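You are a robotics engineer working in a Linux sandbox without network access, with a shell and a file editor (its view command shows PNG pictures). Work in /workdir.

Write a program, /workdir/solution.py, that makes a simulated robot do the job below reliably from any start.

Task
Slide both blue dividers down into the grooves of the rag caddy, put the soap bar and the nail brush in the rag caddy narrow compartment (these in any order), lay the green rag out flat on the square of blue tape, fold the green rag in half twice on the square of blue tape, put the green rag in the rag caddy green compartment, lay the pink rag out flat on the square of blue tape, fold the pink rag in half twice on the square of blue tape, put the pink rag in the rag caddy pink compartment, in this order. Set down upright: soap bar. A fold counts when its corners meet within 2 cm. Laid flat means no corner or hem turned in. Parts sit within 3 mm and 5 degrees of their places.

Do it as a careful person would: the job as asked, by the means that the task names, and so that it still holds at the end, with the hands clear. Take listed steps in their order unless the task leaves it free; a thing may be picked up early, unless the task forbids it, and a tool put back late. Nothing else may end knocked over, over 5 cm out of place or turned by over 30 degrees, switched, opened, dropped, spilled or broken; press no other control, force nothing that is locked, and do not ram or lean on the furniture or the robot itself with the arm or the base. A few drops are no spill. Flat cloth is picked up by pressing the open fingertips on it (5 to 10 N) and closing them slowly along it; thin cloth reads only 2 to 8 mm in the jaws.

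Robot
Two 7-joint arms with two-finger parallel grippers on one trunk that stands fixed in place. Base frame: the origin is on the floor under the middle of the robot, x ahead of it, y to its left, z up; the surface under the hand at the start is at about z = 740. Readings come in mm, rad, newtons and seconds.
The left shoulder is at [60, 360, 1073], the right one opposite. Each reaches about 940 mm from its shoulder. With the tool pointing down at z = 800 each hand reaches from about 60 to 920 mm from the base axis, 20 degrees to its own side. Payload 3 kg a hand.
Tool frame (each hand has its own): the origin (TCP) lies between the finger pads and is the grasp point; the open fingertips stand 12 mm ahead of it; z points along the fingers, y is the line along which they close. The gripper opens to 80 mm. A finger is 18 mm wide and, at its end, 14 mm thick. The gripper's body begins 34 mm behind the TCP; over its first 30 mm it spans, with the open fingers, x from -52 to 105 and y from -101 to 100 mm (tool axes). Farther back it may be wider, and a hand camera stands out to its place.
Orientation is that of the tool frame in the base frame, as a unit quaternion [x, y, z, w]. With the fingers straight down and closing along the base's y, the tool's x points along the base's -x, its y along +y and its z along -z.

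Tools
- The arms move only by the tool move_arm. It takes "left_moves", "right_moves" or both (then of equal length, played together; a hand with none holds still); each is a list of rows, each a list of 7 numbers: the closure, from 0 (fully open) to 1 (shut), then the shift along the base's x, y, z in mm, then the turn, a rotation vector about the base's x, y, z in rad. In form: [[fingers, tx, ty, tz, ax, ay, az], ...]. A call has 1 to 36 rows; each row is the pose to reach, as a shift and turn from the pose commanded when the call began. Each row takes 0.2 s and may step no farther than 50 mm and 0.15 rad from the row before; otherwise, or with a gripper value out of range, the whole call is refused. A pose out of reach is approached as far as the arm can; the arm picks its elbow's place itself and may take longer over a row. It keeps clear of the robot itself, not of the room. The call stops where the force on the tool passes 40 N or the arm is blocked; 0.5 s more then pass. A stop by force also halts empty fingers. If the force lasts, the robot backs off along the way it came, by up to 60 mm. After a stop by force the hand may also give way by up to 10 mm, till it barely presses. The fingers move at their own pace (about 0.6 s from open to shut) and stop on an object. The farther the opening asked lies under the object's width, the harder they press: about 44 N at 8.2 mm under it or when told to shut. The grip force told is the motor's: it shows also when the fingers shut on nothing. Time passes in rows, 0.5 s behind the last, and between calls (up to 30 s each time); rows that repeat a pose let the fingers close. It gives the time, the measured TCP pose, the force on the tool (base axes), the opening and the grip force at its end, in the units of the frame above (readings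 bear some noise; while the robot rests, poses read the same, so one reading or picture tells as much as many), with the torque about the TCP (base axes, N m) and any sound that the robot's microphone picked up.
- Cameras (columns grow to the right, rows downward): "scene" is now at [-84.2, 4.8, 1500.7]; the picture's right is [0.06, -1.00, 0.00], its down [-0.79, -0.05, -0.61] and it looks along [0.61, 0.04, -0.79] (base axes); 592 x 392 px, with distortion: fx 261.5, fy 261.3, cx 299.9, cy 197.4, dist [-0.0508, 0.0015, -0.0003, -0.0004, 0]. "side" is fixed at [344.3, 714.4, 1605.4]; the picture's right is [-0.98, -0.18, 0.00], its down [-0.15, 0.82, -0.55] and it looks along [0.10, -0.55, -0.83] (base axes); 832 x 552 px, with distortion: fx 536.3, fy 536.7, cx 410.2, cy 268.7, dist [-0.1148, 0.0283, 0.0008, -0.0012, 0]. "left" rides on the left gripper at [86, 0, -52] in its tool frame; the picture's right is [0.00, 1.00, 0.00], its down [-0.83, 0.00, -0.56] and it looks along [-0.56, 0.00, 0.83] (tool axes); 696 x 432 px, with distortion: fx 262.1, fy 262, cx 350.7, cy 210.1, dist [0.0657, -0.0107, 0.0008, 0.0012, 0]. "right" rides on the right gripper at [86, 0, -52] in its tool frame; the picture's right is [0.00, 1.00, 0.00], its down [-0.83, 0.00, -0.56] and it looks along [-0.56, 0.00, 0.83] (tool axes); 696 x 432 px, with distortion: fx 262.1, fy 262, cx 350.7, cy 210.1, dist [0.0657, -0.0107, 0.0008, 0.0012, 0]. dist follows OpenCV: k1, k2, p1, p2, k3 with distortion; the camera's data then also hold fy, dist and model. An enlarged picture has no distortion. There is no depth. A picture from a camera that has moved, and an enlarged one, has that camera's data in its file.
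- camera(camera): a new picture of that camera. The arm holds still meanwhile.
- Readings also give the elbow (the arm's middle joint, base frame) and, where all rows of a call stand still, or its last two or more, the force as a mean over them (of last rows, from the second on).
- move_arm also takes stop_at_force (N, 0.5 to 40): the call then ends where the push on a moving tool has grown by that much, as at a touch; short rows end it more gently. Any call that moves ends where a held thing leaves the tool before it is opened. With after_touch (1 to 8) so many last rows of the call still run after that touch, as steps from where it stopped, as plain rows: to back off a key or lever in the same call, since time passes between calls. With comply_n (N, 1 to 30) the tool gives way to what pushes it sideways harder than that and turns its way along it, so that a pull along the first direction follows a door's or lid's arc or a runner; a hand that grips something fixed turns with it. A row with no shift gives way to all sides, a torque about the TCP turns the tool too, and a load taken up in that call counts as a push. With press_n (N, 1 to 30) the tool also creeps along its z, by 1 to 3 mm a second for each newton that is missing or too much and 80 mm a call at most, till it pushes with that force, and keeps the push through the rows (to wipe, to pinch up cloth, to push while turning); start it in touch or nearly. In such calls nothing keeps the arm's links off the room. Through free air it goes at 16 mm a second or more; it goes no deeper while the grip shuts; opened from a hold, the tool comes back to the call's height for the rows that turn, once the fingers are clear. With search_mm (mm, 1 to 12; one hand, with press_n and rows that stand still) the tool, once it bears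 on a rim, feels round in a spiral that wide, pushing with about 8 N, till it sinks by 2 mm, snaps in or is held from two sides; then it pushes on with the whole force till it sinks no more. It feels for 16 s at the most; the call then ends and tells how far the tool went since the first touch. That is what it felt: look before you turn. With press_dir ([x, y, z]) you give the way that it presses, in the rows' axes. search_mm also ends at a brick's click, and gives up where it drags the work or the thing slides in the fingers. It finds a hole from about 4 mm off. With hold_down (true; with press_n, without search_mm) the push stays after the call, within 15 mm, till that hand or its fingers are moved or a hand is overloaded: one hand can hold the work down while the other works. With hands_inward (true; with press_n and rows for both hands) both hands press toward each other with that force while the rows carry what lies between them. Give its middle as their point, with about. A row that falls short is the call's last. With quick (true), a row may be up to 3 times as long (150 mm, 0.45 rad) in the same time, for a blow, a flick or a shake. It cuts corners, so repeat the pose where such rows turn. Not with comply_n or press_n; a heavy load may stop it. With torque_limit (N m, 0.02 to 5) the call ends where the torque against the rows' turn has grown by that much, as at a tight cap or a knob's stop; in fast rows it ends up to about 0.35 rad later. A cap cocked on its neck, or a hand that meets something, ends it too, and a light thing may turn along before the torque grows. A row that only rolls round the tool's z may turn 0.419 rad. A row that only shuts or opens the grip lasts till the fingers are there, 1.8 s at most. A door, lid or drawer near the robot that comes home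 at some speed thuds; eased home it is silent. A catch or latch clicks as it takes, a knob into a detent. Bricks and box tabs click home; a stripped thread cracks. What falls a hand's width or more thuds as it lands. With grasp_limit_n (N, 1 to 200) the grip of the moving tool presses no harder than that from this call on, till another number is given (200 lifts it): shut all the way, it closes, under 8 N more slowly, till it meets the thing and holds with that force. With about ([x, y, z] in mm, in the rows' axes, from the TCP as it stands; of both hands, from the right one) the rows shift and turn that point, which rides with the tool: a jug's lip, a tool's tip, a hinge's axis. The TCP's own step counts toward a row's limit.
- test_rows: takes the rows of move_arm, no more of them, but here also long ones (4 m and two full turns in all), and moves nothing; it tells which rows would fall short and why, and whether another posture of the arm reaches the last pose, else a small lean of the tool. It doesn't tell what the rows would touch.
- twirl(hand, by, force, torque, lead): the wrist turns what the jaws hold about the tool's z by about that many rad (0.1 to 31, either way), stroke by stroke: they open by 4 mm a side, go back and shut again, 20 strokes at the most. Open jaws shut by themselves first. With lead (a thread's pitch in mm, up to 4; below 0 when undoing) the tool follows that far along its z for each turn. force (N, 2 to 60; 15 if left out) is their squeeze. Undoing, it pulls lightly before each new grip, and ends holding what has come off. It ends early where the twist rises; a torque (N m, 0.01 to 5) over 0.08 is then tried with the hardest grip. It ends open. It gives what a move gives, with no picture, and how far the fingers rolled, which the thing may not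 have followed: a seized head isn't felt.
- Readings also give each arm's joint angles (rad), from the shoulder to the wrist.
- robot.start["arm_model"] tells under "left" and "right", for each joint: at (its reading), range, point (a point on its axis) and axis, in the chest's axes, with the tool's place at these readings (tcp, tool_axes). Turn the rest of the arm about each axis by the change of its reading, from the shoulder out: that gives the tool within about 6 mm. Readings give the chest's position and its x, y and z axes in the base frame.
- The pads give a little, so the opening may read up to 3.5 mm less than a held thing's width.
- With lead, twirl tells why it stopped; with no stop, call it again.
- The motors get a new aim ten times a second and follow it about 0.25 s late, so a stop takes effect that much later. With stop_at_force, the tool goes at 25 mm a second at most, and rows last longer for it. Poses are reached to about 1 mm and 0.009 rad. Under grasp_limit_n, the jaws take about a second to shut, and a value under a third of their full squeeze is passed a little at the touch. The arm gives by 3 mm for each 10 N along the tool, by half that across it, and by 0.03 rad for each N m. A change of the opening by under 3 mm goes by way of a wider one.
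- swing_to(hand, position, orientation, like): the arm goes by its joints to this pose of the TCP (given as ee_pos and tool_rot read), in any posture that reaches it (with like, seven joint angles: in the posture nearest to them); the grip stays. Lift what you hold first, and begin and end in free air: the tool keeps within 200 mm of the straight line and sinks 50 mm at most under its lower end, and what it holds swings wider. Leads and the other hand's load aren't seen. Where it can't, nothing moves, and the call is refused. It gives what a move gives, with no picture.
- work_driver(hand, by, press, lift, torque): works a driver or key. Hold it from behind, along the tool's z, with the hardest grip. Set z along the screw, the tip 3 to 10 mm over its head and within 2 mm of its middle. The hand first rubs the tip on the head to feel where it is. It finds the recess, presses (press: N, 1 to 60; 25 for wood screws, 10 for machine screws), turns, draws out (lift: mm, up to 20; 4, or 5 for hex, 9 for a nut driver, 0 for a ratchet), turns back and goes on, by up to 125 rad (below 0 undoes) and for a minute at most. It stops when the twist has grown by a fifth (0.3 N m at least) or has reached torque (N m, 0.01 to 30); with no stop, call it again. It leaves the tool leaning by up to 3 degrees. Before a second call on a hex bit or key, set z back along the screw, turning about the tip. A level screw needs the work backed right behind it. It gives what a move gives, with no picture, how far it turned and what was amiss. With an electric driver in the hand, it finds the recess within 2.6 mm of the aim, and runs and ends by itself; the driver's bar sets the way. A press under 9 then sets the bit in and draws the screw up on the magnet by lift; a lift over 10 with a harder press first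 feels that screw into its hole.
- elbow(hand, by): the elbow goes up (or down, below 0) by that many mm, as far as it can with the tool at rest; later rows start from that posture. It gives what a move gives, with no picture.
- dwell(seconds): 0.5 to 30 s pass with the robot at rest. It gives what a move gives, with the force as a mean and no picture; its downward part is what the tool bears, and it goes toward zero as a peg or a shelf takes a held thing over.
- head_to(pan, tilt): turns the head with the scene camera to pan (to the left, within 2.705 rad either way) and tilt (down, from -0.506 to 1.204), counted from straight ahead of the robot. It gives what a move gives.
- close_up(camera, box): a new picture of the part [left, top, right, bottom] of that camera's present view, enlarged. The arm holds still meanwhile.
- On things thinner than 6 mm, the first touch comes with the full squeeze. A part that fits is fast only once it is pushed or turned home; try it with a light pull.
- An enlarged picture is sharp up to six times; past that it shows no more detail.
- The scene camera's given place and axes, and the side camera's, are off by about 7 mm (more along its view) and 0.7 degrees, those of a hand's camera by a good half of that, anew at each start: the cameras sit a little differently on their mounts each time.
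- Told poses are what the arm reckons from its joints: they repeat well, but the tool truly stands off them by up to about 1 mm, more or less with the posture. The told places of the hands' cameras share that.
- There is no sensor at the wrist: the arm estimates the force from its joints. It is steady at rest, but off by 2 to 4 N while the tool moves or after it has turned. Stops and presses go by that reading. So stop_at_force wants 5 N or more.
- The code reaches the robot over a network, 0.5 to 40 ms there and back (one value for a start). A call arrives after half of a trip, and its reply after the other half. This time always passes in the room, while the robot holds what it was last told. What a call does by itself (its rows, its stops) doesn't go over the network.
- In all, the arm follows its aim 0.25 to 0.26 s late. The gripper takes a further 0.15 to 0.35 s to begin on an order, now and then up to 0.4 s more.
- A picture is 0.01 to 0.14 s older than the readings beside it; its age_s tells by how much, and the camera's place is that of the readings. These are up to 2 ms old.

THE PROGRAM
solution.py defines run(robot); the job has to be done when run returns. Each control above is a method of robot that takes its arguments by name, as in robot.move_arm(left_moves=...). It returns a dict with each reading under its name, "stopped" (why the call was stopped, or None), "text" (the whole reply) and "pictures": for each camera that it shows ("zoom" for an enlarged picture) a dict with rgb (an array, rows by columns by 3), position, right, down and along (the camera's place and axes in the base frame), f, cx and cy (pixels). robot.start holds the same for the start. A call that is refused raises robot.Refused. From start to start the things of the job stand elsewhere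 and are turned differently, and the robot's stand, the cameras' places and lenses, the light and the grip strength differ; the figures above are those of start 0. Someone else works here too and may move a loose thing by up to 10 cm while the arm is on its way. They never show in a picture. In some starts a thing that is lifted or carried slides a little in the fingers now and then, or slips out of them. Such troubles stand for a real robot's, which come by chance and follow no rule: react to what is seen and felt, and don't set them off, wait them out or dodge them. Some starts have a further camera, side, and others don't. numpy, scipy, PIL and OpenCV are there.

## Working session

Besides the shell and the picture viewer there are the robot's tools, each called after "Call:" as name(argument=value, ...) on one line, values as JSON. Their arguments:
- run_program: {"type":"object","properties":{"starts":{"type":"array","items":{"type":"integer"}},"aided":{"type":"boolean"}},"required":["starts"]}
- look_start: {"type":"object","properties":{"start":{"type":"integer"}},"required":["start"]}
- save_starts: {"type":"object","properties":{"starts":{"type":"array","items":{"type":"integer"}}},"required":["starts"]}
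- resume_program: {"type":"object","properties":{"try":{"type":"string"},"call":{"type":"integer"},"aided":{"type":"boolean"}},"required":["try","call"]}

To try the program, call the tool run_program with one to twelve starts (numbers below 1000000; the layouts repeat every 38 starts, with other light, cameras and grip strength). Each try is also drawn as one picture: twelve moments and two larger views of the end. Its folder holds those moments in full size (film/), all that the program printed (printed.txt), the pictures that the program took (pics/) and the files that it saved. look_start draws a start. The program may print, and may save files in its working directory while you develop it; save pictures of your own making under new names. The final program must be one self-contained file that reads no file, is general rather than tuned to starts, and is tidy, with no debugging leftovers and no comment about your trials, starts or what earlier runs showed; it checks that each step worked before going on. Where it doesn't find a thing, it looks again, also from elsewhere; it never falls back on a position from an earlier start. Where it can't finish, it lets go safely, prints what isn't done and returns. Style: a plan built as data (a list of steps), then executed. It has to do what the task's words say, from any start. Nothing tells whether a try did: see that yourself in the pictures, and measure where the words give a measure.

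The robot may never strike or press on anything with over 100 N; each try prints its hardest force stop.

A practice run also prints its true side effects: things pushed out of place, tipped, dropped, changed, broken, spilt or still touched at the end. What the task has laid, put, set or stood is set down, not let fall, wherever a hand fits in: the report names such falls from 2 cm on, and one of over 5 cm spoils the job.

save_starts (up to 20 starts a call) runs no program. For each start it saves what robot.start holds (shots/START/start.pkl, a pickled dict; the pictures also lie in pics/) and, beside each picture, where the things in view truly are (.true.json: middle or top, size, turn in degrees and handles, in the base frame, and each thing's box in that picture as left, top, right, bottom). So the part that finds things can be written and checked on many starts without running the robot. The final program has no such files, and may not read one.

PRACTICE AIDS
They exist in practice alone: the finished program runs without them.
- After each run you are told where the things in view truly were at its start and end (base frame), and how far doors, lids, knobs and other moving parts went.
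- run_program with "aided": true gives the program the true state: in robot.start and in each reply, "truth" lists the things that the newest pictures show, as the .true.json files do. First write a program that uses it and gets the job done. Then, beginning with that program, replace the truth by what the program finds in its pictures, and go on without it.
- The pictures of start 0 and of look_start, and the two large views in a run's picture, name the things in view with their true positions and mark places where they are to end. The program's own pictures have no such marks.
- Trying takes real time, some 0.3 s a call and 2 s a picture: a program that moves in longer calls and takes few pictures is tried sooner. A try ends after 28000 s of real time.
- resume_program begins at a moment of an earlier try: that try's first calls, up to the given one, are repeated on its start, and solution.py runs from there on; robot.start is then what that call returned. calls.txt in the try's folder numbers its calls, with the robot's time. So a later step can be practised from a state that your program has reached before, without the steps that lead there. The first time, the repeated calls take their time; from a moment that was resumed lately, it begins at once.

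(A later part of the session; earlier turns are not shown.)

Call:
run_program(starts=[114,115,116,117,119,120,122,124,127,130,131,132], aided=true)

```text
start 114: the program ran to its end; ended at 802 s after 429 calls; force stops 1, the hardest at 40 N; side effects: none; picture: runs/117_start114/film.png
truly, at the start (base frame, mm): rag caddy middle [506.0, 347.0, 760.0], turned 117.0 degrees; divider middle [553.0, 33.0, 769.0], turned 16.0 degrees; divider middle [541.0, 76.0, 769.0], turned 16.0 degrees; soap bar middle [675.0, 90.0, 764.0], turned 106.0 degrees; rag caddy narrow compartment top [351.0, 269.0, 746.0], turned 117.0 degrees; nail brush middle [737.0, 107.0, 764.0], turned 106.0 degrees; green rag middle [355.0, -305.0, 757.0], its own corners [[285.0, -381.0, 741.0], [347.0, -305.0, 741.0], [380.0, -184.0, 741.0], [313.0, -342.0, 742.0]], 26% lying open; square of blue tape top [440.0, -40.0, 740.0], turned -90.0 degrees; rag caddy green compartment top [604.0, 396.0, 746.0], turned 117.0 degrees; pink rag middle [601.0, -301.0, 761.0], its own corners [[634.0, -337.0, 746.0], [663.0, -238.0, 766.0], [635.0, -249.0, 762.0], [533.0, -394.0, 741.0]], 29% lying open; rag caddy pink compartment top [449.0, 318.0, 746.0], turned 117.0 degrees; divider board middle [610.0, 72.0, 750.0], turned 16.0 degrees
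truly, at the end (base frame, mm): rag caddy middle [586.0, 386.0, 760.0], turned 116.0 degrees; divider middle [835.0, -37.0, 769.0], turned 60.0 degrees; divider middle [797.0, -15.0, 769.0], turned 60.0 degrees; soap bar middle [883.0, 90.0, 764.0], turned 150.0 degrees; rag caddy narrow compartment top [431.0, 309.0, 746.0], turned 116.0 degrees; nail brush middle [915.0, 145.0, 764.0], turned 150.0 degrees; green rag middle [669.0, 454.0, 753.0], its own corners [[755.0, 429.0, 748.0], [753.0, 442.0, 753.0], [757.0, 432.0, 748.0], [746.0, 422.0, 748.0]], 25% lying open; square of blue tape top [440.0, -40.0, 740.0], turned -90.0 degrees; rag caddy green compartment top [684.0, 434.0, 746.0], turned 116.0 degrees; pink rag middle [433.0, -24.0, 743.0], its own corners [[505.0, 103.0, 742.0], [475.0, 119.0, 742.0], [497.0, -148.0, 741.0], [492.0, -160.0, 753.0]], 52% lying open; rag caddy pink compartment top [528.0, 357.0, 746.0], turned 116.0 degrees
CAP

start 115: the program ran to its end; ended at 739 s after 373 calls; force stops 0; side effects: none; picture: runs/117_start115/film.png
truly, at the start (base frame, mm): rag caddy middle [593.0, 296.0, 760.0], turned -100.0 degrees; divider middle [679.0, 12.0, 769.0], turned -19.0 degrees; divider middle [693.0, 53.0, 769.0], turned -19.0 degrees; soap bar middle [812.0, -11.0, 764.0], turned 71.0 degrees; rag caddy narrow compartment top [764.0, 264.0, 746.0], turned -100.0 degrees; nail brush middle [872.0, -32.0, 764.0], turned 71.0 degrees; green rag middle [420.0, -421.0, 760.0], its own corners [[367.0, -492.0, 744.0], [411.0, -424.0, 741.0], [407.0, -302.0, 741.0], [411.0, -487.0, 762.0]], 24% lying open; square of blue tape top [490.0, -40.0, 740.0], turned -90.0 degrees; rag caddy green compartment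 top [486.0, 315.0, 746.0], turned -100.0 degrees; pink rag middle [674.0, -333.0, 758.0], its own corners [[708.0, -378.0, 743.0], [728.0, -243.0, 744.0], [705.0, -269.0, 744.0], [608.0, -415.0, 741.0]], 30% lying open; rag caddy pink compartment top [657.0, 284.0, 746.0], turned -100.0 degrees; divider board middle [747.0, 11.0, 750.0], turned -19.0 degrees
truly, at the end (base frame, mm): rag caddy middle [593.0, 333.0, 760.0], turned -101.0 degrees; divider middle [679.0, 13.0, 769.0], turned -19.0 degrees; divider middle [693.0, 54.0, 769.0], turned -19.0 degrees; soap bar middle [811.0, -9.0, 764.0], turned 71.0 degrees; rag caddy narrow compartment top [763.0, 299.0, 746.0], turned -101.0 degrees; nail brush middle [872.0, -29.0, 764.0], turned 71.0 degrees; green rag middle [481.0, 374.0, 751.0], its own corners [[526.0, 288.0, 747.0], [515.0, 288.0, 750.0], [536.0, 305.0, 748.0], [542.0, 320.0, 756.0]], 28% lying open; square of blue tape top [490.0, -40.0, 740.0], turned -90.0 degrees; rag caddy green compartment top [486.0, 355.0, 746.0], turned -101.0 degrees; pink rag middle [659.0, 350.0, 755.0], its own corners [[693.0, 271.0, 747.0], [707.0, 292.0, 748.0], [714.0, 277.0, 747.0], [710.0, 278.0, 747.0]], 24% lying open; rag caddy pink compartment top [656.0, 321.0, 746.0], turned -101.0 degrees

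start 116: the program ran to its end; ended at 801 s after 415 calls; force stops 7, the hardest at 40 N; side effects: rag green is still touched; picture: runs/117_start116/film.png
truly, at the start (base frame, mm): rag caddy middle [420.0, 228.0, 760.0], turned 179.0 degrees; divider middle [660.0, -221.0, 769.0], turned 40.0 degrees; divider middle [631.0, -188.0, 769.0], turned 40.0 degrees; soap bar middle [747.0, -119.0, 764.0], turned 130.0 degrees; rag caddy narrow compartment top [417.0, 54.0, 746.0], turned 179.0 degrees; nail brush middle [796.0, -77.0, 764.0], turned 130.0 degrees; green rag middle [353.0, -435.0, 758.0], its own corners [[291.0, -530.0, 741.0], [336.0, -447.0, 741.0], [355.0, -308.0, 741.0], [341.0, -489.0, 771.0]], 27% lying open; square of blue tape top [440.0, -140.0, 740.0], turned -90.0 degrees; rag caddy green compartment top [422.0, 337.0, 746.0], turned 179.0 degrees; pink rag middle [575.0, -434.0, 759.0], its own corners [[623.0, -445.0, 741.0], [584.0, -342.0, 750.0], [528.0, -341.0, 741.0], [549.0, -554.0, 741.0]], 34% lying open; rag caddy pink compartment top [419.0, 163.0, 746.0], turned 179.0 degrees; divider board middle [695.0, -163.0, 750.0], turned 40.0 degrees
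truly, at the end (base frame, mm): rag caddy middle [440.0, 327.0, 760.0], turned 179.0 degrees; divider middle [440.0, 349.0, 769.0], turned 179.0 degrees; divider middle [437.0, 176.0, 769.0], turned 179.0 degrees; soap bar middle [405.0, 152.0, 764.0], turned 179.0 degrees; rag caddy narrow compartment top [436.0, 154.0, 746.0], turned 179.0 degrees; nail brush middle [487.0, 150.0, 764.0], turned 178.0 degrees; green rag middle [438.0, -125.0, 743.0], its own corners [[499.0, -1.0, 745.0], [503.0, -242.0, 745.0], [502.0, -247.0, 741.0], [499.0, -4.0, 743.0]], 46% lying open; square of blue tape top [440.0, -140.0, 740.0], turned -90.0 degrees; rag caddy green compartment top [442.0, 436.0, 746.0], turned 179.0 degrees; pink rag middle [575.0, -434.0, 759.0], its own corners [[623.0, -445.0, 741.0], [584.0, -342.0, 750.0], [528.0, -341.0, 741.0], [549.0, -554.0, 741.0]], 34% lying open; rag caddy pink compartment top [439.0, 263.0, 746.0], turned 179.0 degrees; divider board middle [834.0, -303.0, 750.0], turned 41.0 degrees
CAP

start 117: the program ran to its end; ended at 803 s after 419 calls; force stops 0; side effects: none; picture: runs/117_start117/film.png
truly, at the start (base frame, mm): rag caddy middle [581.0, 298.0, 760.0], turned -88.0 degrees; divider middle [411.0, 23.0, 769.0], turned 4.0 degrees; divider middle [408.0, 67.0, 769.0], turned 4.0 degrees; soap bar middle [542.0, 54.0, 764.0], turned 94.0 degrees; rag caddy narrow compartment top [755.0, 303.0, 746.0], turned -88.0 degrees; nail brush middle [606.0, 59.0, 764.0], turned 94.0 degrees; green rag middle [343.0, -391.0, 760.0], its own corners [[271.0, -457.0, 743.0], [325.0, -395.0, 741.0], [350.0, -285.0, 741.0], [294.0, -420.0, 777.0]], 23% lying open; square of blue tape top [440.0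, -90.0, 740.0], turned -90.0 degrees; rag caddy green compartment top [472.0, 295.0, 746.0], turned -88.0 degrees; pink rag middle [553.0, -365.0, 760.0], its own corners [[580.0, -396.0, 741.0], [568.0, -279.0, 743.0], [568.0, -268.0, 742.0], [457.0, -458.0, 741.0]], 35% lying open; rag caddy pink compartment top [646.0, 300.0, 746.0], turned -88.0 degrees; divider board middle [475.0, 49.0, 750.0], turned 4.0 degrees
truly, at the end (base frame, mm): rag caddy middle [580.0, 300.0, 760.0], turned -88.0 degrees; divider middle [558.0, 299.0, 769.0], turned -88.0 degrees; divider middle [731.0, 304.0, 769.0], turned -88.0 degrees; soap bar middle [755.0, 272.0, 764.0], turned 92.0 degrees; rag caddy narrow compartment top [753.0, 305.0, 746.0], turned -88.0 degrees; nail brush middle [753.0, 356.0, 764.0], turned 91.0 degrees; green rag middle [465.0, 320.0, 752.0], its own corners [[542.0, 284.0, 755.0], [531.0, 252.0, 747.0], [530.0, 255.0, 749.0], [530.0, 279.0, 754.0]], 26% lying open; square of blue tape top [440.0, -90.0, 740.0], turned -90.0 degrees; rag caddy green compartment top [471.0, 297.0, 746.0], turned -88.0 degrees; pink rag middle [642.0, 331.0, 754.0], its own corners [[698.0, 278.0, 747.0], [701.0, 287.0, 747.0], [713.0, 265.0, 749.0], [710.0, 265.0, 747.0]], 26% lying open; rag caddy pink compartment top [644.0, 302.0, 746.0], turned -88.0 degrees; divider board middle [853.0, 13.0, 750.0], turned 63.0 degrees
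CAP

start 119: the program ran to its end; ended at 781 s after 414 calls; force stops 5, the hardest at 40 N; side effects: none; picture: runs/117_start119/film.png
truly, at the start (base frame, mm): rag caddy middle [487.0, 253.0, 760.0], turned -7.0 degrees; divider middle [669.0, -135.0, 769.0], turned -7.0 degrees; divider middle [674.0, -92.0, 769.0], turned -7.0 degrees; soap bar middle [804.0, -130.0, 764.0], turned 83.0 degrees; rag caddy narrow compartment top [510.0, 425.0, 746.0], turned -7.0 degrees; nail brush middle [867.0, -138.0, 764.0], turned 83.0 degrees; green rag middle [363.0, -427.0, 757.0], its own corners [[307.0, -514.0, 741.0], [348.0, -432.0, 741.0], [369.0, -308.0, 741.0], [329.0, -475.0, 743.0]], 26% lying open; square of blue tape top [440.0, -90.0, 740.0], turned -90.0 degrees; rag caddy green compartment top [473.0, 145.0, 746.0], turned -7.0 degrees; pink rag middle [531.0, -477.0, 757.0], its own corners [[538.0, -525.0, 742.0], [594.0, -384.0, 744.0], [513.0, -381.0, 741.0], [441.0, -576.0, 741.0]], 35% lying open; rag caddy pink compartment top [496.0, 317.0, 746.0], turned -7.0 degrees; divider board middle [736.0, -122.0, 750.0], turned -7.0 degrees
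truly, at the end (base frame, mm): rag caddy middle [488.0, 255.0, 760.0], turned -7.0 degrees; divider middle [670.0, -134.0, 769.0], turned -8.0 degrees; divider middle [675.0, -91.0, 769.0], turned -8.0 degrees; soap bar middle [804.0, -130.0, 764.0], turned 82.0 degrees; rag caddy narrow compartment top [508.0, 427.0, 746.0], turned -7.0 degrees; nail brush middle [868.0, -138.0, 764.0], turned 82.0 degrees; green rag middle [454.0, 146.0, 753.0], its own corners [[506.0, 217.0, 752.0], [520.0, 198.0, 747.0], [526.0, 204.0, 751.0], [513.0, 213.0, 750.0]], 25% lying open; square of blue tape top [440.0, -90.0, 740.0], turned -90.0 degrees; rag caddy green compartment top [475.0, 147.0, 746.0], turned -7.0 degrees; pink rag middle [474.0, 319.0, 753.0], its own corners [[530.0, 386.0, 755.0], [547.0, 359.0, 755.0], [542.0, 376.0, 749.0], [530.0, 393.0, 747.0]], 26% lying open; rag caddy pink compartment top [495.0, 319.0, 746.0], turned -7.0 degrees

start 120: the program ran to its end; ended at 773 s after 401 calls; force stops 0; side effects: none; picture: runs/117_start120/film.png
truly, at the start (base frame, mm): rag caddy middle [485.0, 325.0, 760.0], turned -81.0 degrees; divider middle [691.0, -113.0, 769.0], turned 7.0 degrees; divider middle [685.0, -70.0, 769.0], turned 7.0 degrees; soap bar middle [820.0, -76.0, 764.0], turned 97.0 degrees; rag caddy narrow compartment top [656.0, 351.0, 746.0], turned -81.0 degrees; nail brush middle [884.0, -68.0, 764.0], turned 97.0 degrees; green rag middle [362.0, -323.0, 758.0], its own corners [[298.0, -394.0, 741.0], [335.0, -336.0, 741.0], [379.0, -216.0, 741.0], [331.0, -315.0, 774.0]], 24% lying open; square of blue tape top [440.0, -90.0, 740.0], turned -90.0 degrees; rag caddy green compartment top [377.0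, 308.0, 746.0], turned -81.0 degrees; pink rag middle [557.0, -342.0, 757.0], its own corners [[593.0, -379.0, 743.0], [603.0, -256.0, 748.0], [549.0, -236.0, 742.0], [483.0, -444.0, 741.0]], 36% lying open; rag caddy pink compartment top [549.0, 335.0, 746.0], turned -81.0 degrees; divider board middle [753.0, -84.0, 750.0], turned 7.0 degrees
truly, at the end (base frame, mm): rag caddy middle [523.0, 324.0, 760.0], turned -81.0 degrees; divider middle [691.0, -113.0, 769.0], turned 7.0 degrees; divider middle [686.0, -70.0, 769.0], turned 7.0 degrees; soap bar middle [820.0, -75.0, 764.0], turned 97.0 degrees; rag caddy narrow compartment top [695.0, 352.0, 746.0], turned -81.0 degrees; nail brush middle [884.0, -68.0, 764.0], turned 97.0 degrees; green rag middle [411.0, 332.0, 754.0], its own corners [[476.0, 291.0, 756.0], [485.0, 275.0, 747.0], [483.0, 268.0, 749.0], [473.0, 290.0, 754.0]], 26% lying open; square of blue tape top [440.0, -90.0, 740.0], turned -90.0 degrees; rag caddy green compartment top [416.0, 307.0, 746.0], turned -81.0 degrees; pink rag middle [582.0, 365.0, 755.0], its own corners [[640.0, 299.0, 747.0], [647.0, 327.0, 747.0], [660.0, 318.0, 749.0], [660.0, 324.0, 747.0]], 24% lying open; rag caddy pink compartment top [587.0, 335.0, 746.0], turned -81.0 degrees

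start 122: the program ran to its end; ended at 803 s after 424 calls; force stops 4, the hardest at 40 N; side effects: rag pink is still touched; picture: runs/117_start122/film.png
truly, at the start (base frame, mm): rag caddy middle [353.0, 32.0, 760.0], turned -165.0 degrees; divider middle [660.0, -23.0, 769.0], turned -84.0 degrees; divider middle [704.0, -19.0, 769.0], turned -84.0 degrees; soap bar middle [695.0, -153.0, 764.0], turned 6.0 degrees; rag caddy narrow compartment top [396.0, -136.0, 746.0], turned -165.0 degrees; nail brush middle [701.0, -217.0, 764.0], turned 6.0 degrees; green rag middle [272.0, -387.0, 759.0], its own corners [[196.0, -436.0, 741.0], [257.0, -386.0, 741.0], [295.0, -272.0, 741.0], [273.0, -456.0, 771.0]], 24% lying open; square of blue tape top [390.0, -90.0, 740.0], turned -90.0 degrees; rag caddy green compartment top [325.0, 137.0, 746.0], turned -165.0 degrees; pink rag middle [471.0, -445.0, 757.0], its own corners [[495.0, -495.0, 741.0], [538.0, -373.0, 744.0], [495.0, -395.0, 752.0], [404.0, -513.0, 742.0]], 32% lying open; rag caddy pink compartment top [369.0, -31.0, 746.0], turned -165.0 degrees; divider board middle [688.0, -86.0, 750.0], turned -84.0 degrees
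truly, at the end (base frame, mm): rag caddy middle [455.0, 391.0, 760.0], turned -165.0 degrees; divider middle [774.0, -26.0, 769.0], turned -87.0 degrees; divider middle [817.0, -22.0, 769.0], turned -87.0 degrees; soap bar middle [800.0, -156.0, 764.0], turned 2.0 degrees; rag caddy narrow compartment top [499.0, 223.0, 746.0], turned -165.0 degrees; nail brush middle [803.0, -220.0, 764.0], turned 2.0 degrees; green rag middle [404.0, 485.0, 753.0], its own corners [[422.0, 569.0, 754.0], [443.0, 563.0, 747.0], [439.0, 566.0, 748.0], [442.0, 563.0, 752.0]], 25% lying open; square of blue tape top [390.0, -90.0, 740.0], turned -90.0 degrees; rag caddy green compartment top [427.0, 496.0, 746.0], turned -165.0 degrees; pink rag middle [566.0, -66.0, 743.0], its own corners [[463.0, 71.0, 741.0], [454.0, -193.0, 741.0], [679.0, -208.0, 743.0], [699.0, 55.0, 741.0]], 89% lying open; rag caddy pink compartment top [471.0, 328.0, 746.0], turned -165.0 degrees; divider board middle [798.0, -88.0, 750.0], turned -87.0 degrees
CAP

start 124: the program ran to its end; ended at 802 s after 431 calls; force stops 8, the hardest at 40 N; side effects: rag pink is still touched; picture: runs/117_start124/film.png
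truly, at the start (base frame, mm): rag caddy middle [466.0, 194.0, 760.0], turned -6.0 degrees; divider middle [784.0, -186.0, 769.0], turned 78.0 degrees; divider middle [741.0, -177.0, 769.0], turned 78.0 degrees; soap bar middle [790.0, -51.0, 764.0], turned 168.0 degrees; rag caddy narrow compartment top [486.0, 366.0, 746.0], turned -6.0 degrees; nail brush middle [804.0, 12.0, 764.0], turned 168.0 degrees; green rag middle [302.0, -333.0, 757.0], its own corners [[250.0, -422.0, 741.0], [284.0, -345.0, 741.0], [299.0, -208.0, 741.0], [285.0, -367.0, 775.0]], 26% lying open; square of blue tape top [390.0, -40.0, 740.0], turned -90.0 degrees; rag caddy green compartment top [454.0, 86.0, 746.0], turned -6.0 degrees; pink rag middle [529.0, -393.0, 757.0], its own corners [[548.0, -436.0, 741.0], [577.0, -316.0, 744.0], [551.0, -292.0, 773.0], [427.0, -434.0, 741.0]], 37% lying open; rag caddy pink compartment top [473.0, 258.0, 746.0], turned -6.0 degrees
truly, at the end (base frame, mm): rag caddy middle [468.0, 434.0, 760.0], turned -7.0 degrees; divider middle [822.0, -192.0, 769.0], turned 82.0 degrees; divider middle [780.0, -185.0, 769.0], turned 82.0 degrees; soap bar middle [819.0, -57.0, 764.0], turned 172.0 degrees; rag caddy narrow compartment top [488.0, 606.0, 746.0], turned -7.0 degrees; nail brush middle [828.0, 6.0, 764.0], turned 172.0 degrees; green rag middle [431.0, 325.0, 752.0], its own corners [[502.0, 378.0, 753.0], [499.0, 377.0, 749.0], [498.0, 379.0, 749.0], [499.0, 381.0, 747.0]], 24% lying open; square of blue tape top [390.0, -40.0, 740.0], turned -90.0 degrees; rag caddy green compartment top [455.0, 326.0, 746.0], turned -7.0 degrees; pink rag middle [434.0, -29.0, 743.0], its own corners [[495.0, -161.0, 745.0], [489.0, 103.0, 741.0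], [490.0, 108.0, 742.0], [501.0, -158.0, 745.0]], 50% lying open; rag caddy pink compartment top [475.0, 498.0, 746.0], turned -7.0 degrees; divider board middle [809.0, -125.0, 750.0], turned 82.0 degrees
CAP

start 127: the program ran to its end; ended at 800 s after 430 calls; force stops 1, the hardest at 40 N; side effects: rag green is still touched; picture: runs/117_start127/film.png
truly, at the start (base frame, mm): rag caddy middle [612.0, 223.0, 760.0], turned 75.0 degrees; divider middle [828.0, -83.0, 769.0], turned -94.0 degrees; divider middle [872.0, -86.0, 769.0], turned -94.0 degrees; soap bar middle [841.0, -217.0, 764.0], turned -4.0 degrees; rag caddy narrow compartment top [444.0, 267.0, 746.0], turned 75.0 degrees; nail brush middle [837.0, -281.0, 764.0], turned -4.0 degrees; green rag middle [351.0, -393.0, 757.0], its own corners [[315.0, -489.0, 741.0], [326.0, -415.0, 741.0], [320.0, -277.0, 741.0], [331.0, -465.0, 761.0]], 26% lying open; square of blue tape top [440.0, -90.0, 740.0], turned -90.0 degrees; rag caddy green compartment top [717.0, 196.0, 746.0], turned 75.0 degrees; pink rag middle [541.0, -398.0, 758.0], its own corners [[589.0, -446.0, 741.0], [600.0, -308.0, 748.0], [562.0, -336.0, 756.0], [459.0, -473.0, 741.0]], 36% lying open; rag caddy pink compartment top [549.0, 240.0, 746.0], turned 75.0 degrees
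truly, at the end (base frame, mm): rag caddy middle [632.0, 284.0, 760.0], turned 76.0 degrees; divider middle [653.0, 279.0, 769.0], turned -104.0 degrees; divider middle [486.0, 322.0, 769.0], turned -104.0 degrees; soap bar middle [471.0, 359.0, 764.0], turned -104.0 degrees; rag caddy narrow compartment top [464.0, 327.0, 746.0], turned 76.0 degrees; nail brush middle [451.0, 278.0, 764.0], turned 75.0 degrees; green rag middle [522.0, 45.0, 1179.0], its own corners [[470.0, 63.0, 1065.0], [545.0, 41.0, 1204.0], [563.0, 34.0, 1183.0], [518.0, 88.0, 1033.0]], 16% lying open; square of blue tape top [440.0, -90.0, 740.0], turned -90.0 degrees; rag caddy green compartment top [737.0, 257.0, 746.0], turned 76.0 degrees; pink rag middle [540.0, -398.0, 758.0], its own corners [[589.0, -446.0, 741.0], [600.0, -308.0, 748.0], [562.0, -336.0, 756.0], [457.0, -472.0, 741.0]], 36% lying open; rag caddy pink compartment top [569.0, 300.0, 746.0], turned 76.0 degrees
CAP

start 130: the program ran to its end; ended at 802 s after 449 calls; force stops 3, the hardest at 40 N; side effects: none; picture: runs/117_start130/film.png
truly, at the start (base frame, mm): rag caddy middle [470.0, 263.0, 760.0], turned -31.0 degrees; divider middle [788.0, 40.0, 769.0], turned 44.0 degrees; divider middle [758.0, 71.0, 769.0], turned 44.0 degrees; soap bar middle [869.0, 148.0, 764.0], turned 134.0 degrees; rag caddy narrow compartment top [559.0, 412.0, 746.0], turned -31.0 degrees; nail brush middle [915.0, 193.0, 764.0], turned 134.0 degrees; green rag middle [400.0, -414.0, 757.0], its own corners [[324.0, -495.0, 741.0], [386.0, -414.0, 741.0], [448.0, -299.0, 741.0], [341.0, -454.0, 747.0]], 27% lying open; square of blue tape top [490.0, -40.0, 740.0], turned -90.0 degrees;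 rag caddy green compartment top [414.0, 169.0, 746.0], turned -31.0 degrees; pink rag middle [652.0, -344.0, 757.0], its own corners [[683.0, -379.0, 741.0], [670.0, -256.0, 743.0], [629.0, -242.0, 762.0], [604.0, -472.0, 741.0]], 36% lying open; rag caddy pink compartment top [503.0, 318.0, 746.0], turned -31.0 degrees; divider board middle [820.0, 101.0, 750.0], turned 44.0 degrees
truly, at the end (base frame, mm): rag caddy middle [510.0, 443.0, 760.0], turned -31.0 degrees; divider middle [864.0, 102.0, 769.0], turned 46.0 degrees; divider middle [833.0, 131.0, 769.0], turned 46.0 degrees; soap bar middle [940.0, 213.0, 764.0], turned 136.0 degrees; rag caddy narrow compartment top [599.0, 593.0, 746.0], turned -31.0 degrees; nail brush middle [985.0, 259.0, 764.0], turned 136.0 degrees; green rag middle [435.0, 358.0, 752.0], its own corners [[517.0, 388.0, 747.0], [526.0, 376.0, 747.0], [517.0, 390.0, 750.0], [508.0, 396.0, 752.0]], 26% lying open; square of blue tape top [490.0, -40.0, 740.0], turned -90.0 degrees; rag caddy green compartment top [455.0, 350.0, 746.0], turned -31.0 degrees; pink rag middle [493.0, -25.0, 741.0], its own corners [[620.0, 113.0, 741.0], [631.0, -154.0, 742.0], [368.0, -162.0, 741.0], [355.0, 104.0, 741.0]], 100% lying open; rag caddy pink compartment top [543.0, 499.0, 746.0], turned -31.0 degrees; divider board middle [893.0, 163.0, 750.0], turned 46.0 degrees
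CAP

start 131: the program ran to its end; ended at 801 s after 434 calls; force stops 0; side effects: rag pink is still touched; picture: runs/117_start131/film.png
truly, at the start (base frame, mm): rag caddy middle [618.0, 219.0, 760.0], turned 175.0 degrees; divider middle [590.0, -145.0, 769.0], turned -13.0 degrees; divider middle [600.0, -102.0, 769.0], turned -13.0 degrees; soap bar middle [725.0, -153.0, 764.0], turned 77.0 degrees; rag caddy narrow compartment top [602.0, 46.0, 746.0], turned 175.0 degrees; nail brush middle [787.0, -167.0, 764.0], turned 77.0 degrees; green rag middle [375.0, -333.0, 758.0], its own corners [[338.0, -415.0, 757.0], [369.0, -339.0, 741.0], [362.0, -215.0, 741.0], [361.0, -412.0, 762.0]], 23% lying open; square of blue tape top [490.0, -40.0, 740.0], turned -90.0 degrees; rag caddy green compartment top [629.0, 327.0, 746.0], turned 175.0 degrees; pink rag middle [591.0, -348.0, 758.0], its own corners [[639.0, -396.0, 741.0], [650.0, -258.0, 748.0], [612.0, -286.0, 756.0], [509.0, -423.0, 741.0]], 36% lying open; rag caddy pink compartment top [612.0, 154.0, 746.0], turned 175.0 degrees; divider board middle [659.0, -138.0, 750.0], turned -13.0 degrees
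truly, at the end (base frame, mm): rag caddy middle [695.0, 416.0, 760.0], turned 174.0 degrees; divider middle [698.0, 438.0, 769.0], turned -6.0 degrees; divider middle [680.0, 266.0, 769.0], turned -6.0 degrees; soap bar middle [645.0, 245.0, 764.0], turned -5.0 degrees; rag caddy narrow compartment top [677.0, 244.0, 746.0], turned 174.0 degrees; nail brush middle [728.0, 235.0, 764.0], turned -7.0 degrees; green rag middle [725.0, 525.0, 752.0], its own corners [[651.0, 479.0, 751.0], [654.0, 470.0, 751.0], [653.0, 467.0, 747.0], [666.0, 472.0, 753.0]], 25% lying open; square of blue tape top [490.0, -40.0, 740.0], turned -90.0 degrees; rag caddy green compartment top [707.0, 525.0, 746.0], turned 174.0 degrees; pink rag middle [536.0, 47.0, 1135.0], its own corners [[545.0, 12.0, 1056.0], [502.0, 45.0, 1303.0], [486.0, 52.0, 1097.0], [578.0, 72.0, 986.0]], 16% lying open; rag caddy pink compartment top [689.0, 352.0, 746.0], turned 174.0 degrees
CAP

start 132: the program ran to its end; ended at 804 s after 439 calls; force stops 0; side effects: none; picture: runs/117_start132/film.png
truly, at the start (base frame, mm): rag caddy middle [564.0, 298.0, 760.0], turned -17.0 degrees; divider middle [669.0, -39.0, 769.0], turned 4.0 degrees; divider middle [666.0, 5.0, 769.0], turned 4.0 degrees; soap bar middle [800.0, -7.0, 764.0], turned 94.0 degrees; rag caddy narrow compartment top [616.0, 463.0, 746.0], turned -17.0 degrees; nail brush middle [864.0, -2.0, 764.0], turned 94.0 degrees; green rag middle [494.0, -357.0, 757.0], its own corners [[426.0, -438.0, 743.0], [465.0, -370.0, 741.0], [523.0, -248.0, 741.0], [499.0, -369.0, 782.0]], 26% lying open; square of blue tape top [540.0, -90.0, 740.0], turned -90.0 degrees; rag caddy green compartment top [531.0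, 194.0, 746.0], turned -17.0 degrees; pink rag middle [664.0, -430.0, 757.0], its own corners [[670.0, -453.0, 741.0], [691.0, -343.0, 744.0], [649.0, -323.0, 741.0], [575.0, -535.0, 742.0]], 39% lying open; rag caddy pink compartment top [583.0, 359.0, 746.0], turned -17.0 degrees; divider board middle [732.0, -12.0, 750.0], turned 4.0 degrees
truly, at the end (base frame, mm): rag caddy middle [563.0, 395.0, 760.0], turned -18.0 degrees; divider middle [847.0, -78.0, 769.0], turned 5.0 degrees; divider middle [843.0, -35.0, 769.0], turned 5.0 degrees; soap bar middle [978.0, -46.0, 764.0], turned 95.0 degrees; rag caddy narrow compartment top [618.0, 560.0, 746.0], turned -18.0 degrees; nail brush middle [1042.0, -41.0, 764.0], turned 95.0 degrees; green rag middle [510.0, 295.0, 752.0], its own corners [[593.0, 334.0, 749.0], [590.0, 330.0, 748.0], [587.0, 339.0, 747.0], [580.0, 337.0, 754.0]], 25% lying open; square of blue tape top [540.0, -90.0, 740.0], turned -90.0 degrees; rag caddy green compartment top [529.0, 292.0, 746.0], turned -18.0 degrees; pink rag middle [682.0, -45.0, 747.0], its own corners [[685.0, 133.0, 742.0], [634.0, 2.0, 741.0], [694.0, -240.0, 742.0], [630.0, 2.0, 742.0]], 32% lying open; rag caddy pink compartment top [583.0, 457.0, 746.0], turned -18.0 degrees
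CAP
```

```bash
cd /workdir/dev; python3 tr2.py 117 | sed -e 's/ t([0-9,]*)//g' -e 's/|c[0-9]* /|/g' | cut -c1-420 | grep -v "^  \[[0-9]*s put.*\]$" | tr -d '\n' | sed -e 's/## /\n## /g' -e 's/  \[\([0-9]*s\) lay/\n [\1 lay/g' -e 's/fold [a-z]* in half again/F2/g' -e 's/fold [a-z]* in half/F1/g' -e 's/put [a-z]* in its compartm*/PUT/g'; echo; cd ../runs; for d in 117_*; do grep -E "pack (pinched|down)|FOLD2|STOWED" $d/log.txt | sed -e 's/ top.*//' -e 's/^[0-9]*s c[0-9]* *//' -e 's/, /,/g' | uniq | sed "s/^/${d:9} /"; done | awk '!(/FOLD2/ && prev ~ /FOLD2/){print} {prev=$0}'
```

```text
## 117_start114 
 [56s lay green out flat] |25c4h0 L276 L323 |70c2h2 R-1 |98c4h4 d362/377u2.7@5 |100c4h4 d374/376u0.6@1  [249s F1] box(131.9 271.8 0.493)  [276s F2] F1[ 1. -1. 2.][-3. 1. 0.] STOPc161 FOLD2c181=24.0 box([142.9 140.7] notch 11.0 misfit 34.2 slant 0.03)  [326s PUT] FOLD2c187=24.0 box([142.7 140.5] notch 11.0 misfit 33.6 slant 0.03) STOWEDc201=21.8
 [362s lay pink out flat] |33c0h0 L288 L310 L325 tX L327 |69c2h2 R-1 |100c4h4 d370/374u1.1@1 |100c3h4 d367/373u2.0@2 |91c4h4 d342/388u8.4@5 |98c4h4 d368/386u3.2@5 |100c4h4 d372/387u2.6@5 |100c4h4 d374/385u2.0@5 |100c4h4 d374/384u1.8@5 STOPc372 |100c4h4 d375/384u1.6@5 R1 |100c4h4 |100c4h4 d373/384u2.0@5 |101c4h4 d374/382u1.5@5 |101c4h4 d377/382u1.0@5  [756s F1]
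## 117_start115 
 [58s lay green out flat] |24c2h0 L295 L337 |64c2h2 R-1 |99c3h4 d359/376u3.2@5 |99c3h4 d368/374u1.5@0 |87c4h4 R1 |95c4h4 |97c4h4 d362/381u3.3@5 |99c4h4 d374/377u0.5@5  [337s F1] box(132.0 269.0 0.488)  [368s F2] F1[1. 2. 9.][ 3. -1. 3.] FOLD2c216=32.8 box([147.  140.4] notch 20.4 misfit 52.1 slant -0.06)  [426s PUT] FOLD2c222=32.8 box([147.4 140.8] notch 20.9 misfit 53.6 slant -0.06) STOWEDc236=42.3
 [467s lay pink out flat] |34c2h0 L365 |62c3h2 R-1 |100c4h4 d373/376u0.8@0  [579s F1] box(133.1 269.9 0.495)  [607s F2] F1[ 3. -2. 1.][ 4. -6. 1.] FOLD2c336=38.3 box([154.1 141.9] notch 15.4 misfit 53.2 slant -0.12)  [664s PUT] FOLD2c342=38.3 box([154. 142.] notch 15.5 misfit 53.1 slant -0.12) STOWEDc356=25.3
## 117_start116  STOPc104 STOPc121
 [222s lay green out flat] |27c4h0 L290 L319 |55c4h0 L202 L301 L342 |63c3h2 R-1 |92c3h4 R-1 |98c3h4 d362/379u3.1@5 STOPc326 |98c4h4 d368/379u2.1@5 STOPc332 |97c4h4 d367/379u2.1@5 STOPc338 |97c4h4 d367/379u2.1@5 STOPc344 |98c4h4 d367/378u2.1@5 STOPc354 |98c4h4 d368/379u2.1@5 STOPc364 |98c4h4 d368/378u1.9@5 STOPc370 |98c4h4 d367/379u2.0@5 R-1 |99c4h4 d370/379u1.6@5 |100c4h4 d375/378u0.7@0  [758s F1] box(137.1 269.3 0.508)  [788s F2] F1[2.1 5. 4. ][1. 3. 2.]
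## 117_start117  STOPc82 STOPc99
 [168s lay green out flat] |23c2h0 L295 L319 |65c4h2 R-1 |99c4h4 d369/371u1.0@4 |100c4h4 d371/376u0.8@5  [391s F1] box(133.0 271.3 0.496)  [419s F2] F1[ 5. -2. 3.][11. -1.1 3. ] FOLD2c247=30.2 box([137.8 145.4] notch 20.1 misfit 47.4 slant -0.0)  [476s PUT] FOLD2c253=30.2 box([137.1 145.8] notch 19.3 misfit 45.8 slant -0.01) STOWEDc267=34.8
 [511s lay pink out flat] |40c2h0 L330 L327 |60c3h2 R-1 |99c4h4 d370/380u1.8@5 |100c4h4 d375/377u0.5@0  [674s F1] box(134.4 268.8 0.499)  [704s F2] F1[3. 1. 2.][ 1. -2. 6.] FOLD2c393=33.1 box([156.8 147.8] notch 14.9 misfit 60.9 slant -0.06)  [754s PUT] FOLD2c399=33.1 box([156.3 147.8] notch 15.6 misfit 61.5 slant -0.06) STOWEDc413=25.1
## 117_start119 
 [59s lay green out flat] |25c3h0 L280 L341 |59c3h2 R-1 |97c4h4 d359/380u3.8@5 STOPc137 STOPc139 |97c4h4 d361/380u3.5@5 STOPc146 |97c4h4 d362/380u3.2@5 |100c4h4 d372/378u1.2@5 |100c4h4 d373/378u1.0@5  [303s F1] box(136.7 269.4 0.513)  [332s F2] F1[-1. -3. 3.][ 0. -2. 2.] STOPc185 FOLD2c200=27.2 box([143.5 144.6] notch 17.3 misfit 48.2 slant 0.03)  [379s PUT] FOLD2c206=27.2 box([143.6 144.7] notch 17.2 misfit 48.0 slant 0.02) STOWEDc220=25.5
 [415s lay pink out flat] |39c3h0 L315 L331 tX L332 |70c3h2 R-1 STOPc321 STOPc322 |100c4h4 d376/377u0.5@0  [600s F1] box(132.9 269.0 0.492)  [629s F2] F1[8. 3.1 7. ][5. 1.1 0. ] FOLD2c366=26.6 box([143.5 146.4] notch 16.2 misfit 48.1 slant 0.06)  [682s PUT] FOLD2c372=26.6 box([143.7 146.7] notch 16.2 misfit 48.6 slant 0.06) STOWEDc386=37.5
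## 117_start120 
 [56s lay green out flat] |27c2h0 L253 L335 |60c1h2 R-1 |87c3h3 R1 |97c4h4 |100c4h4 d372/374u0.6@2  [296s F1] box(136.6 270.6 0.515)  [325s F2] F1[-2. -4. 1.][-2. 1. 2.] FOLD2c202=23.4 box([139.8 145.2] notch 9.5 misfit 33.2 slant 0.04)  [378s PUT] FOLD2c208=23.4 box([139.3 144.6] notch 9.1 misfit 31.6 slant 0.04) STOWEDc222=25.0
 [412s lay pink out flat] |38c4h0 L327 L335 |67c3h2 R-1 |89c4h4 R1 |100c4h4 |101c4h4 d373/374u0.6@2  [611s F1] box(132.6 270.6 0.496)  [640s F2] F1[ 1.1 -3. 2. ][ 6. -1.9 3. ] FOLD2c363=42.6 box([158.2 143.8] notch 18.6 misfit 63.8 slant -0.04)  [697s PUT] FOLD2c369=42.6 box([157.8 143.4] notch 18.4 misfit 62.8 slant -0.04) STOWEDc383=32.0
## 117_start122 
 [77s lay green out flat] |17c3h0 L290 L340 |62c2h2 R-1 STOPc141 |96c4h4 d358/371u2.6@4 STOPc147 STOPc148 |98c4h4 STOPc155 |98c4h4 d372/375u0.8@0  [298s F1] box(137.2 268.2 0.516)  [331s F2] F1[2. 2. 3.][-2. 1. 2.] FOLD2c198=21.1 box([146.  139.4] notch 16.4 misfit 44.0 slant 0.05)  [386s PUT] FOLD2c204=21.1 box([146.  139.4] notch 16.4 misfit 43.9 slant 0.05) STOWEDc218=22.9
 [423s lay pink out flat] |35c4h0 L263 L320 tX L324 |78c4h3 R-1 DROPc311 |34c3h1 L324 L340 |71c1h2 R-1 |91c1h4 d345/360u4.4@4 R1 |94c3h4 R-1
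## 117_start124 
 [63s lay green out flat] |28c4h0 DROPc71 |28c2h0 L270 L330 |62c3h3 R-1 STOPc148 STOPc154 STOPc155 |96c4h4 d364/372u1.7@4 STOPc160 STOPc161 |98c4h4 d372/376u0.8@2  [288s F1] box(134.3 267.9 0.492)  [316s F2] F1[2. 0. 2.][4. 0. 0.] FOLD2c205=9.1 box([137.5 138.8] notch 8.5 misfit 22.9 slant -0.02)  [365s PUT] FOLD2c211=9.1 box([138.  138.8] notch 8.3 misfit 23.2 slant -0.02) STOWEDc225=7.3
 [402s lay pink out flat] |41c1h0 L326 L342 |39c1h1 L230 L341 |47c1h2 R-1 |90c3h3 R1 STOPc371 STOPc375 |96c4h4 |99c4h4 d368/375u1.2@5 STOPc396 |99c4h4 d368/375u1.2@4 STOPc402 |99c4h4 d368/375u1.2@5 |100c4h4 d372/376u0.5@2  [754s F1] box(132.5 271.3 0.494)  [782s F2] F1[5. 1.9 0. ][2.1 5. 1. ]
## 117_start127  STOPc104 STOPc118 DROPc118 STOPc148 STOPc167 DROPc168 STOPc171 STOPc189 STOPc191 DROPc191 STOPc213 STOPc214 STOPc238 STOPc258 DROPc258 STOPc280
 [533s lay green out flat] |26c3h0 L284 L287 L278 L297 |36c1h1
## 117_start130 
 [60s lay green out flat] |27c4h0 L287 L329 |68c2h2 R-1 |99c4h4 d364/377u2.2@5 |100c4h4 d375/377u0.5@0  [243s F1] box(136.4 269.4 0.503)  [273s F2] F1[-1. 1. 2.][ 1. -1. 2.] FOLD2c182=28.1 box([139.5 146.1] notch 19.1 misfit 48.2 slant 0.1)  [333s PUT] FOLD2c188=28.1 box([139.3 146.2] notch 19.1 misfit 48.3 slant 0.1) STOWEDc202=27.4
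 [372s lay pink out flat] |39c3h0 STOPc216 STOPc220 STOPc224 DROPc225 |39c3h0 L312 L337 tX L329 |42c4h2 L327 L319 tX L323 |79c3h3 R-1 |89c3h3 d342/373u7.1@2 R1 |97c4h4 |99c4h4 d368/372u1.4@2 |100c4h4 d374/379u1.0@5  [796s F1]
## 117_start131  STOPc104
 [219s lay green out flat] |24c2h0 L296 L333 |45c1h1 L225 L337 |64c2h2 R-1 |97c4h4 d364/380u2.8@5 |99c4h4 d370/380u1.8@5 |100c4h4 d373/380u1.3@5 |100c4h4 d371/380u1.5@5 |100c4h4 d372/380u1.4@5 |100c4h4 d372/380u1.4@5 |100c4h4 d372/380u1.4@5 |100c4h4 d372/379u1.2@5  [601s F1] box(136.9 271.9 0.503)  [633s F2] F1[3. 7. 1.][-0. 3. 8.] STOPc345 FOLD2c359=16.6 box([138.7 141. ] notch 9.0 misfit 27.2 slant 0.04)  [683s PUT] FOLD2c365=16.6 box([139.2 141.1] notch 9.5 misfit 28.5 slant 0.03) STOWEDc379=16.7
 [718s lay pink out flat] |38c1h0 L291
## 117_start132 
 [55s lay green out flat] |28c3h0 L258 L240 L332 |58c4h1 R-1 |98c4h4 d365/375u1.8@5 |100c4h4 d373/374u0.7@1  [307s F1] box(141.0 270.0 0.516)  [337s F2] F1[1. 5. 1.][-1. 0. 3.] FOLD2c208=22.8 box([135.3 143.1] notch 8.0 misfit 24.5 slant -0.06)  [384s PUT] FOLD2c214=22.8 box([135.2 143.2] notch 7.6 misfit 23.8 slant -0.07) STOWEDc228=14.2
 [419s lay pink out flat] |43c3h0 L332 L332 |42c2h1 L215 L315 L336 |35c1h0 L182 L356
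114 FOLD2 green spread 24.0 [[-8,10,1],[-20,0,1],[-2,7,2],[-2,15,6]]
114 pack pinched [[55,-88,742],[54,-82,747],[61,-92,742],[43,-98,741]] w 5.4 z 755.8
114 pack down [[61,-79,748],[65,-66,753],[65,-77,748],[50,-81,748]] w 5.2 z 771.7
114 STOWED green spread 21.8 [[-35,-62,8],[-33,-65,8],[-37,-51,8],[-22,-66,13]]
115 FOLD2 green spread 32.8 [[-14,5,1],[2,16,1],[-22,-3,2],[1,19,10]]
115 pack pinched [[54,-96,741],[46,-104,742],[68,-84,741],[67,-71,750]] w 7.0 z 756.4
115 pack down [[52,-100,747],[42,-102,749],[59,-81,748],[62,-66,757]] w 5.7 z 771.9
115 STOWED green spread 42.3 [[57,53,7],[38,59,8],[59,42,10],[22,62,16]]
115 FOLD2 pink spread 38.3 [[-49,-4,1],[-32,18,1],[-12,6,1],[-18,7,1]]
115 pack pinched [[35,-92,741],[48,-68,741],[68,-78,741],[63,-78,741]] w 5.7 z 758.2
115 pack down [[46,-84,747],[57,-60,748],[65,-74,747],[61,-73,747]] w 5.1 z 772.7
115 STOWED pink spread 25.3 [[40,46,7],[30,65,7],[30,61,7],[16,55,8]]
117 FOLD2 green spread 30.2 [[-3,8,1],[-16,-4,1],[-9,18,8],[0,20,10]]
117 pack pinched [[64,-77,749],[59,-92,741],[46,-104,741],[54,-81,748]] w 6.2 z 756.1
117 pack down [[73,-59,755],[61,-91,747],[60,-88,749],[60,-64,754]] w 5.7 z 772.3
117 STOWED green spread 34.8 [[47,60,7],[44,59,9],[20,60,14],[16,72,15]]
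117 FOLD2 pink spread 33.1 [[-35,5,1],[-31,15,1],[-6,0,1],[-2,3,2]]
117 pack pinched [[41,-89,741],[45,-79,741],[71,-90,742],[68,-92,741]] w 5.9 z 755.7
117 pack down [[55,-70,747],[58,-61,747],[69,-83,749],[66,-83,747]] w 5.7 z 772.2
117 STOWED pink spread 25.1 [[26,54,7],[17,58,7],[39,66,7],[39,69,9]]
119 FOLD2 green spread 27.2 [[-11,13,1],[-1,11,2],[1,13,4],[-20,-4,7]]
119 pack pinched [[63,-81,745],[54,-82,741],[46,-101,746],[64,-85,742]] w 5.9 z 757.8
119 pack down [[72,-66,751],[54,-83,747],[62,-87,751],[69,-74,750]] w 3.8 z 772.5
119 STOWED green spread 25.5 [[39,54,7],[29,69,10],[43,62,11],[22,72,12]]
119 FOLD2 pink spread 26.6 [[-10,19,1],[-13,11,3],[-21,3,6],[1,18,6]]
119 pack pinched [[61,-87,746],[36,-105,746],[46,-98,743],[49,-90,741]] w 4.4 z 757.8
119 pack down [[70,-70,755],[46,-90,755],[63,-83,749],[78,-69,747]] w 3.4 z 772.6
119 STOWED pink spread 37.5 [[27,76,7],[41,62,9],[47,45,15],[28,69,15]]
120 FOLD2 green spread 23.4 [[4,15,1],[-3,0,1],[-5,21,8],[-3,22,9]]
120 pack pinched [[55,-73,749],[66,-85,741],[59,-97,743],[53,-75,748]] w 6.8 z 757.6
120 pack down [[58,-69,756],[64,-86,747],[61,-91,748],[55,-69,754]] w 6.5 z 772.1
120 STOWED green spread 25.0 [[43,64,7],[50,61,9],[27,55,14],[26,58,16]]
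120 FOLD2 pink spread 42.6 [[-37,-4,1],[-26,10,1],[0,16,1],[2,13,2]]
120 pack pinched [[34,-98,741],[46,-83,741],[72,-80,742],[69,-77,741]] w 4.4 z 756.1
120 pack down [[49,-86,747],[60,-60,747],[72,-71,750],[73,-66,747]] w 4.4 z 771.9
120 STOWED pink spread 32.0 [[44,48,7],[17,59,7],[22,72,7],[28,71,9]]
122 FOLD2 green spread 21.1 [[-16,12,1],[-15,7,2],[-12,6,3],[0,21,7]]
122 pack pinched [[63,-78,749],[49,-91,741],[49,-95,742],[52,-95,744]] w 6.2 z 756.1
122 pack down [[72,-58,755],[61,-76,747],[65,-73,748],[61,-76,752]] w 5.6 z 773.0
122 STOWED green spread 22.9 [[-32,-61,7],[-29,-65,8],[-31,-61,12],[-13,-72,14]]
124 FOLD2 green spread 9.1 [[-7,8,2],[-11,3,2],[-8,-1,3],[-6,2,7]]
124 pack pinched [[57,-92,747],[54,-95,743],[51,-91,742],[55,-86,742]] w 7.3 z 755.8
124 pack down [[56,-85,753],[54,-82,749],[56,-81,749],[58,-82,747]] w 6.7 z 772.0
124 STOWED green spread 7.3 [[37,59,7],[37,55,9],[36,57,9],[40,56,13]]
130 FOLD2 green spread 28.1 [[-4,20,1],[-13,0,1],[1,21,2],[1,24,5]]
130 pack pinched [[56,-91,741],[44,-108,741],[61,-90,743],[60,-79,746]] w 6.5 z 756.0
130 pack down [[64,-78,747],[59,-92,747],[66,-77,750],[67,-63,752]] w 6.3 z 772.5
130 STOWED green spread 27.4 [[34,64,7],[47,58,7],[32,66,10],[22,66,12]]
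131 FOLD2 green spread 16.6 [[1,11,1],[-11,0,4],[-4,3,4],[-6,12,6]]
131 pack pinched [[52,-98,745],[59,-94,744],[64,-86,741],[55,-81,746]] w 6.2 z 755.6
131 pack down [[53,-94,751],[60,-89,751],[64,-90,747],[57,-78,753]] w 5.5 z 771.6
131 STOWED green spread 16.7 [[47,63,7],[50,52,11],[46,60,11],[35,57,13]]
132 FOLD2 green spread 22.8 [[-13,-3,1],[-20,0,1],[-6,18,1],[-9,7,6]]
132 pack pinched [[57,-104,741],[49,-102,741],[62,-83,741],[58,-90,746]] w 6.0 z 756.3
132 pack down [[61,-92,749],[56,-91,748],[64,-85,747],[60,-79,754]] w 3.3 z 772.9
132 STOWED green spread 14.2 [[42,63,7],[47,55,8],[49,60,9],[36,59,14]]
```

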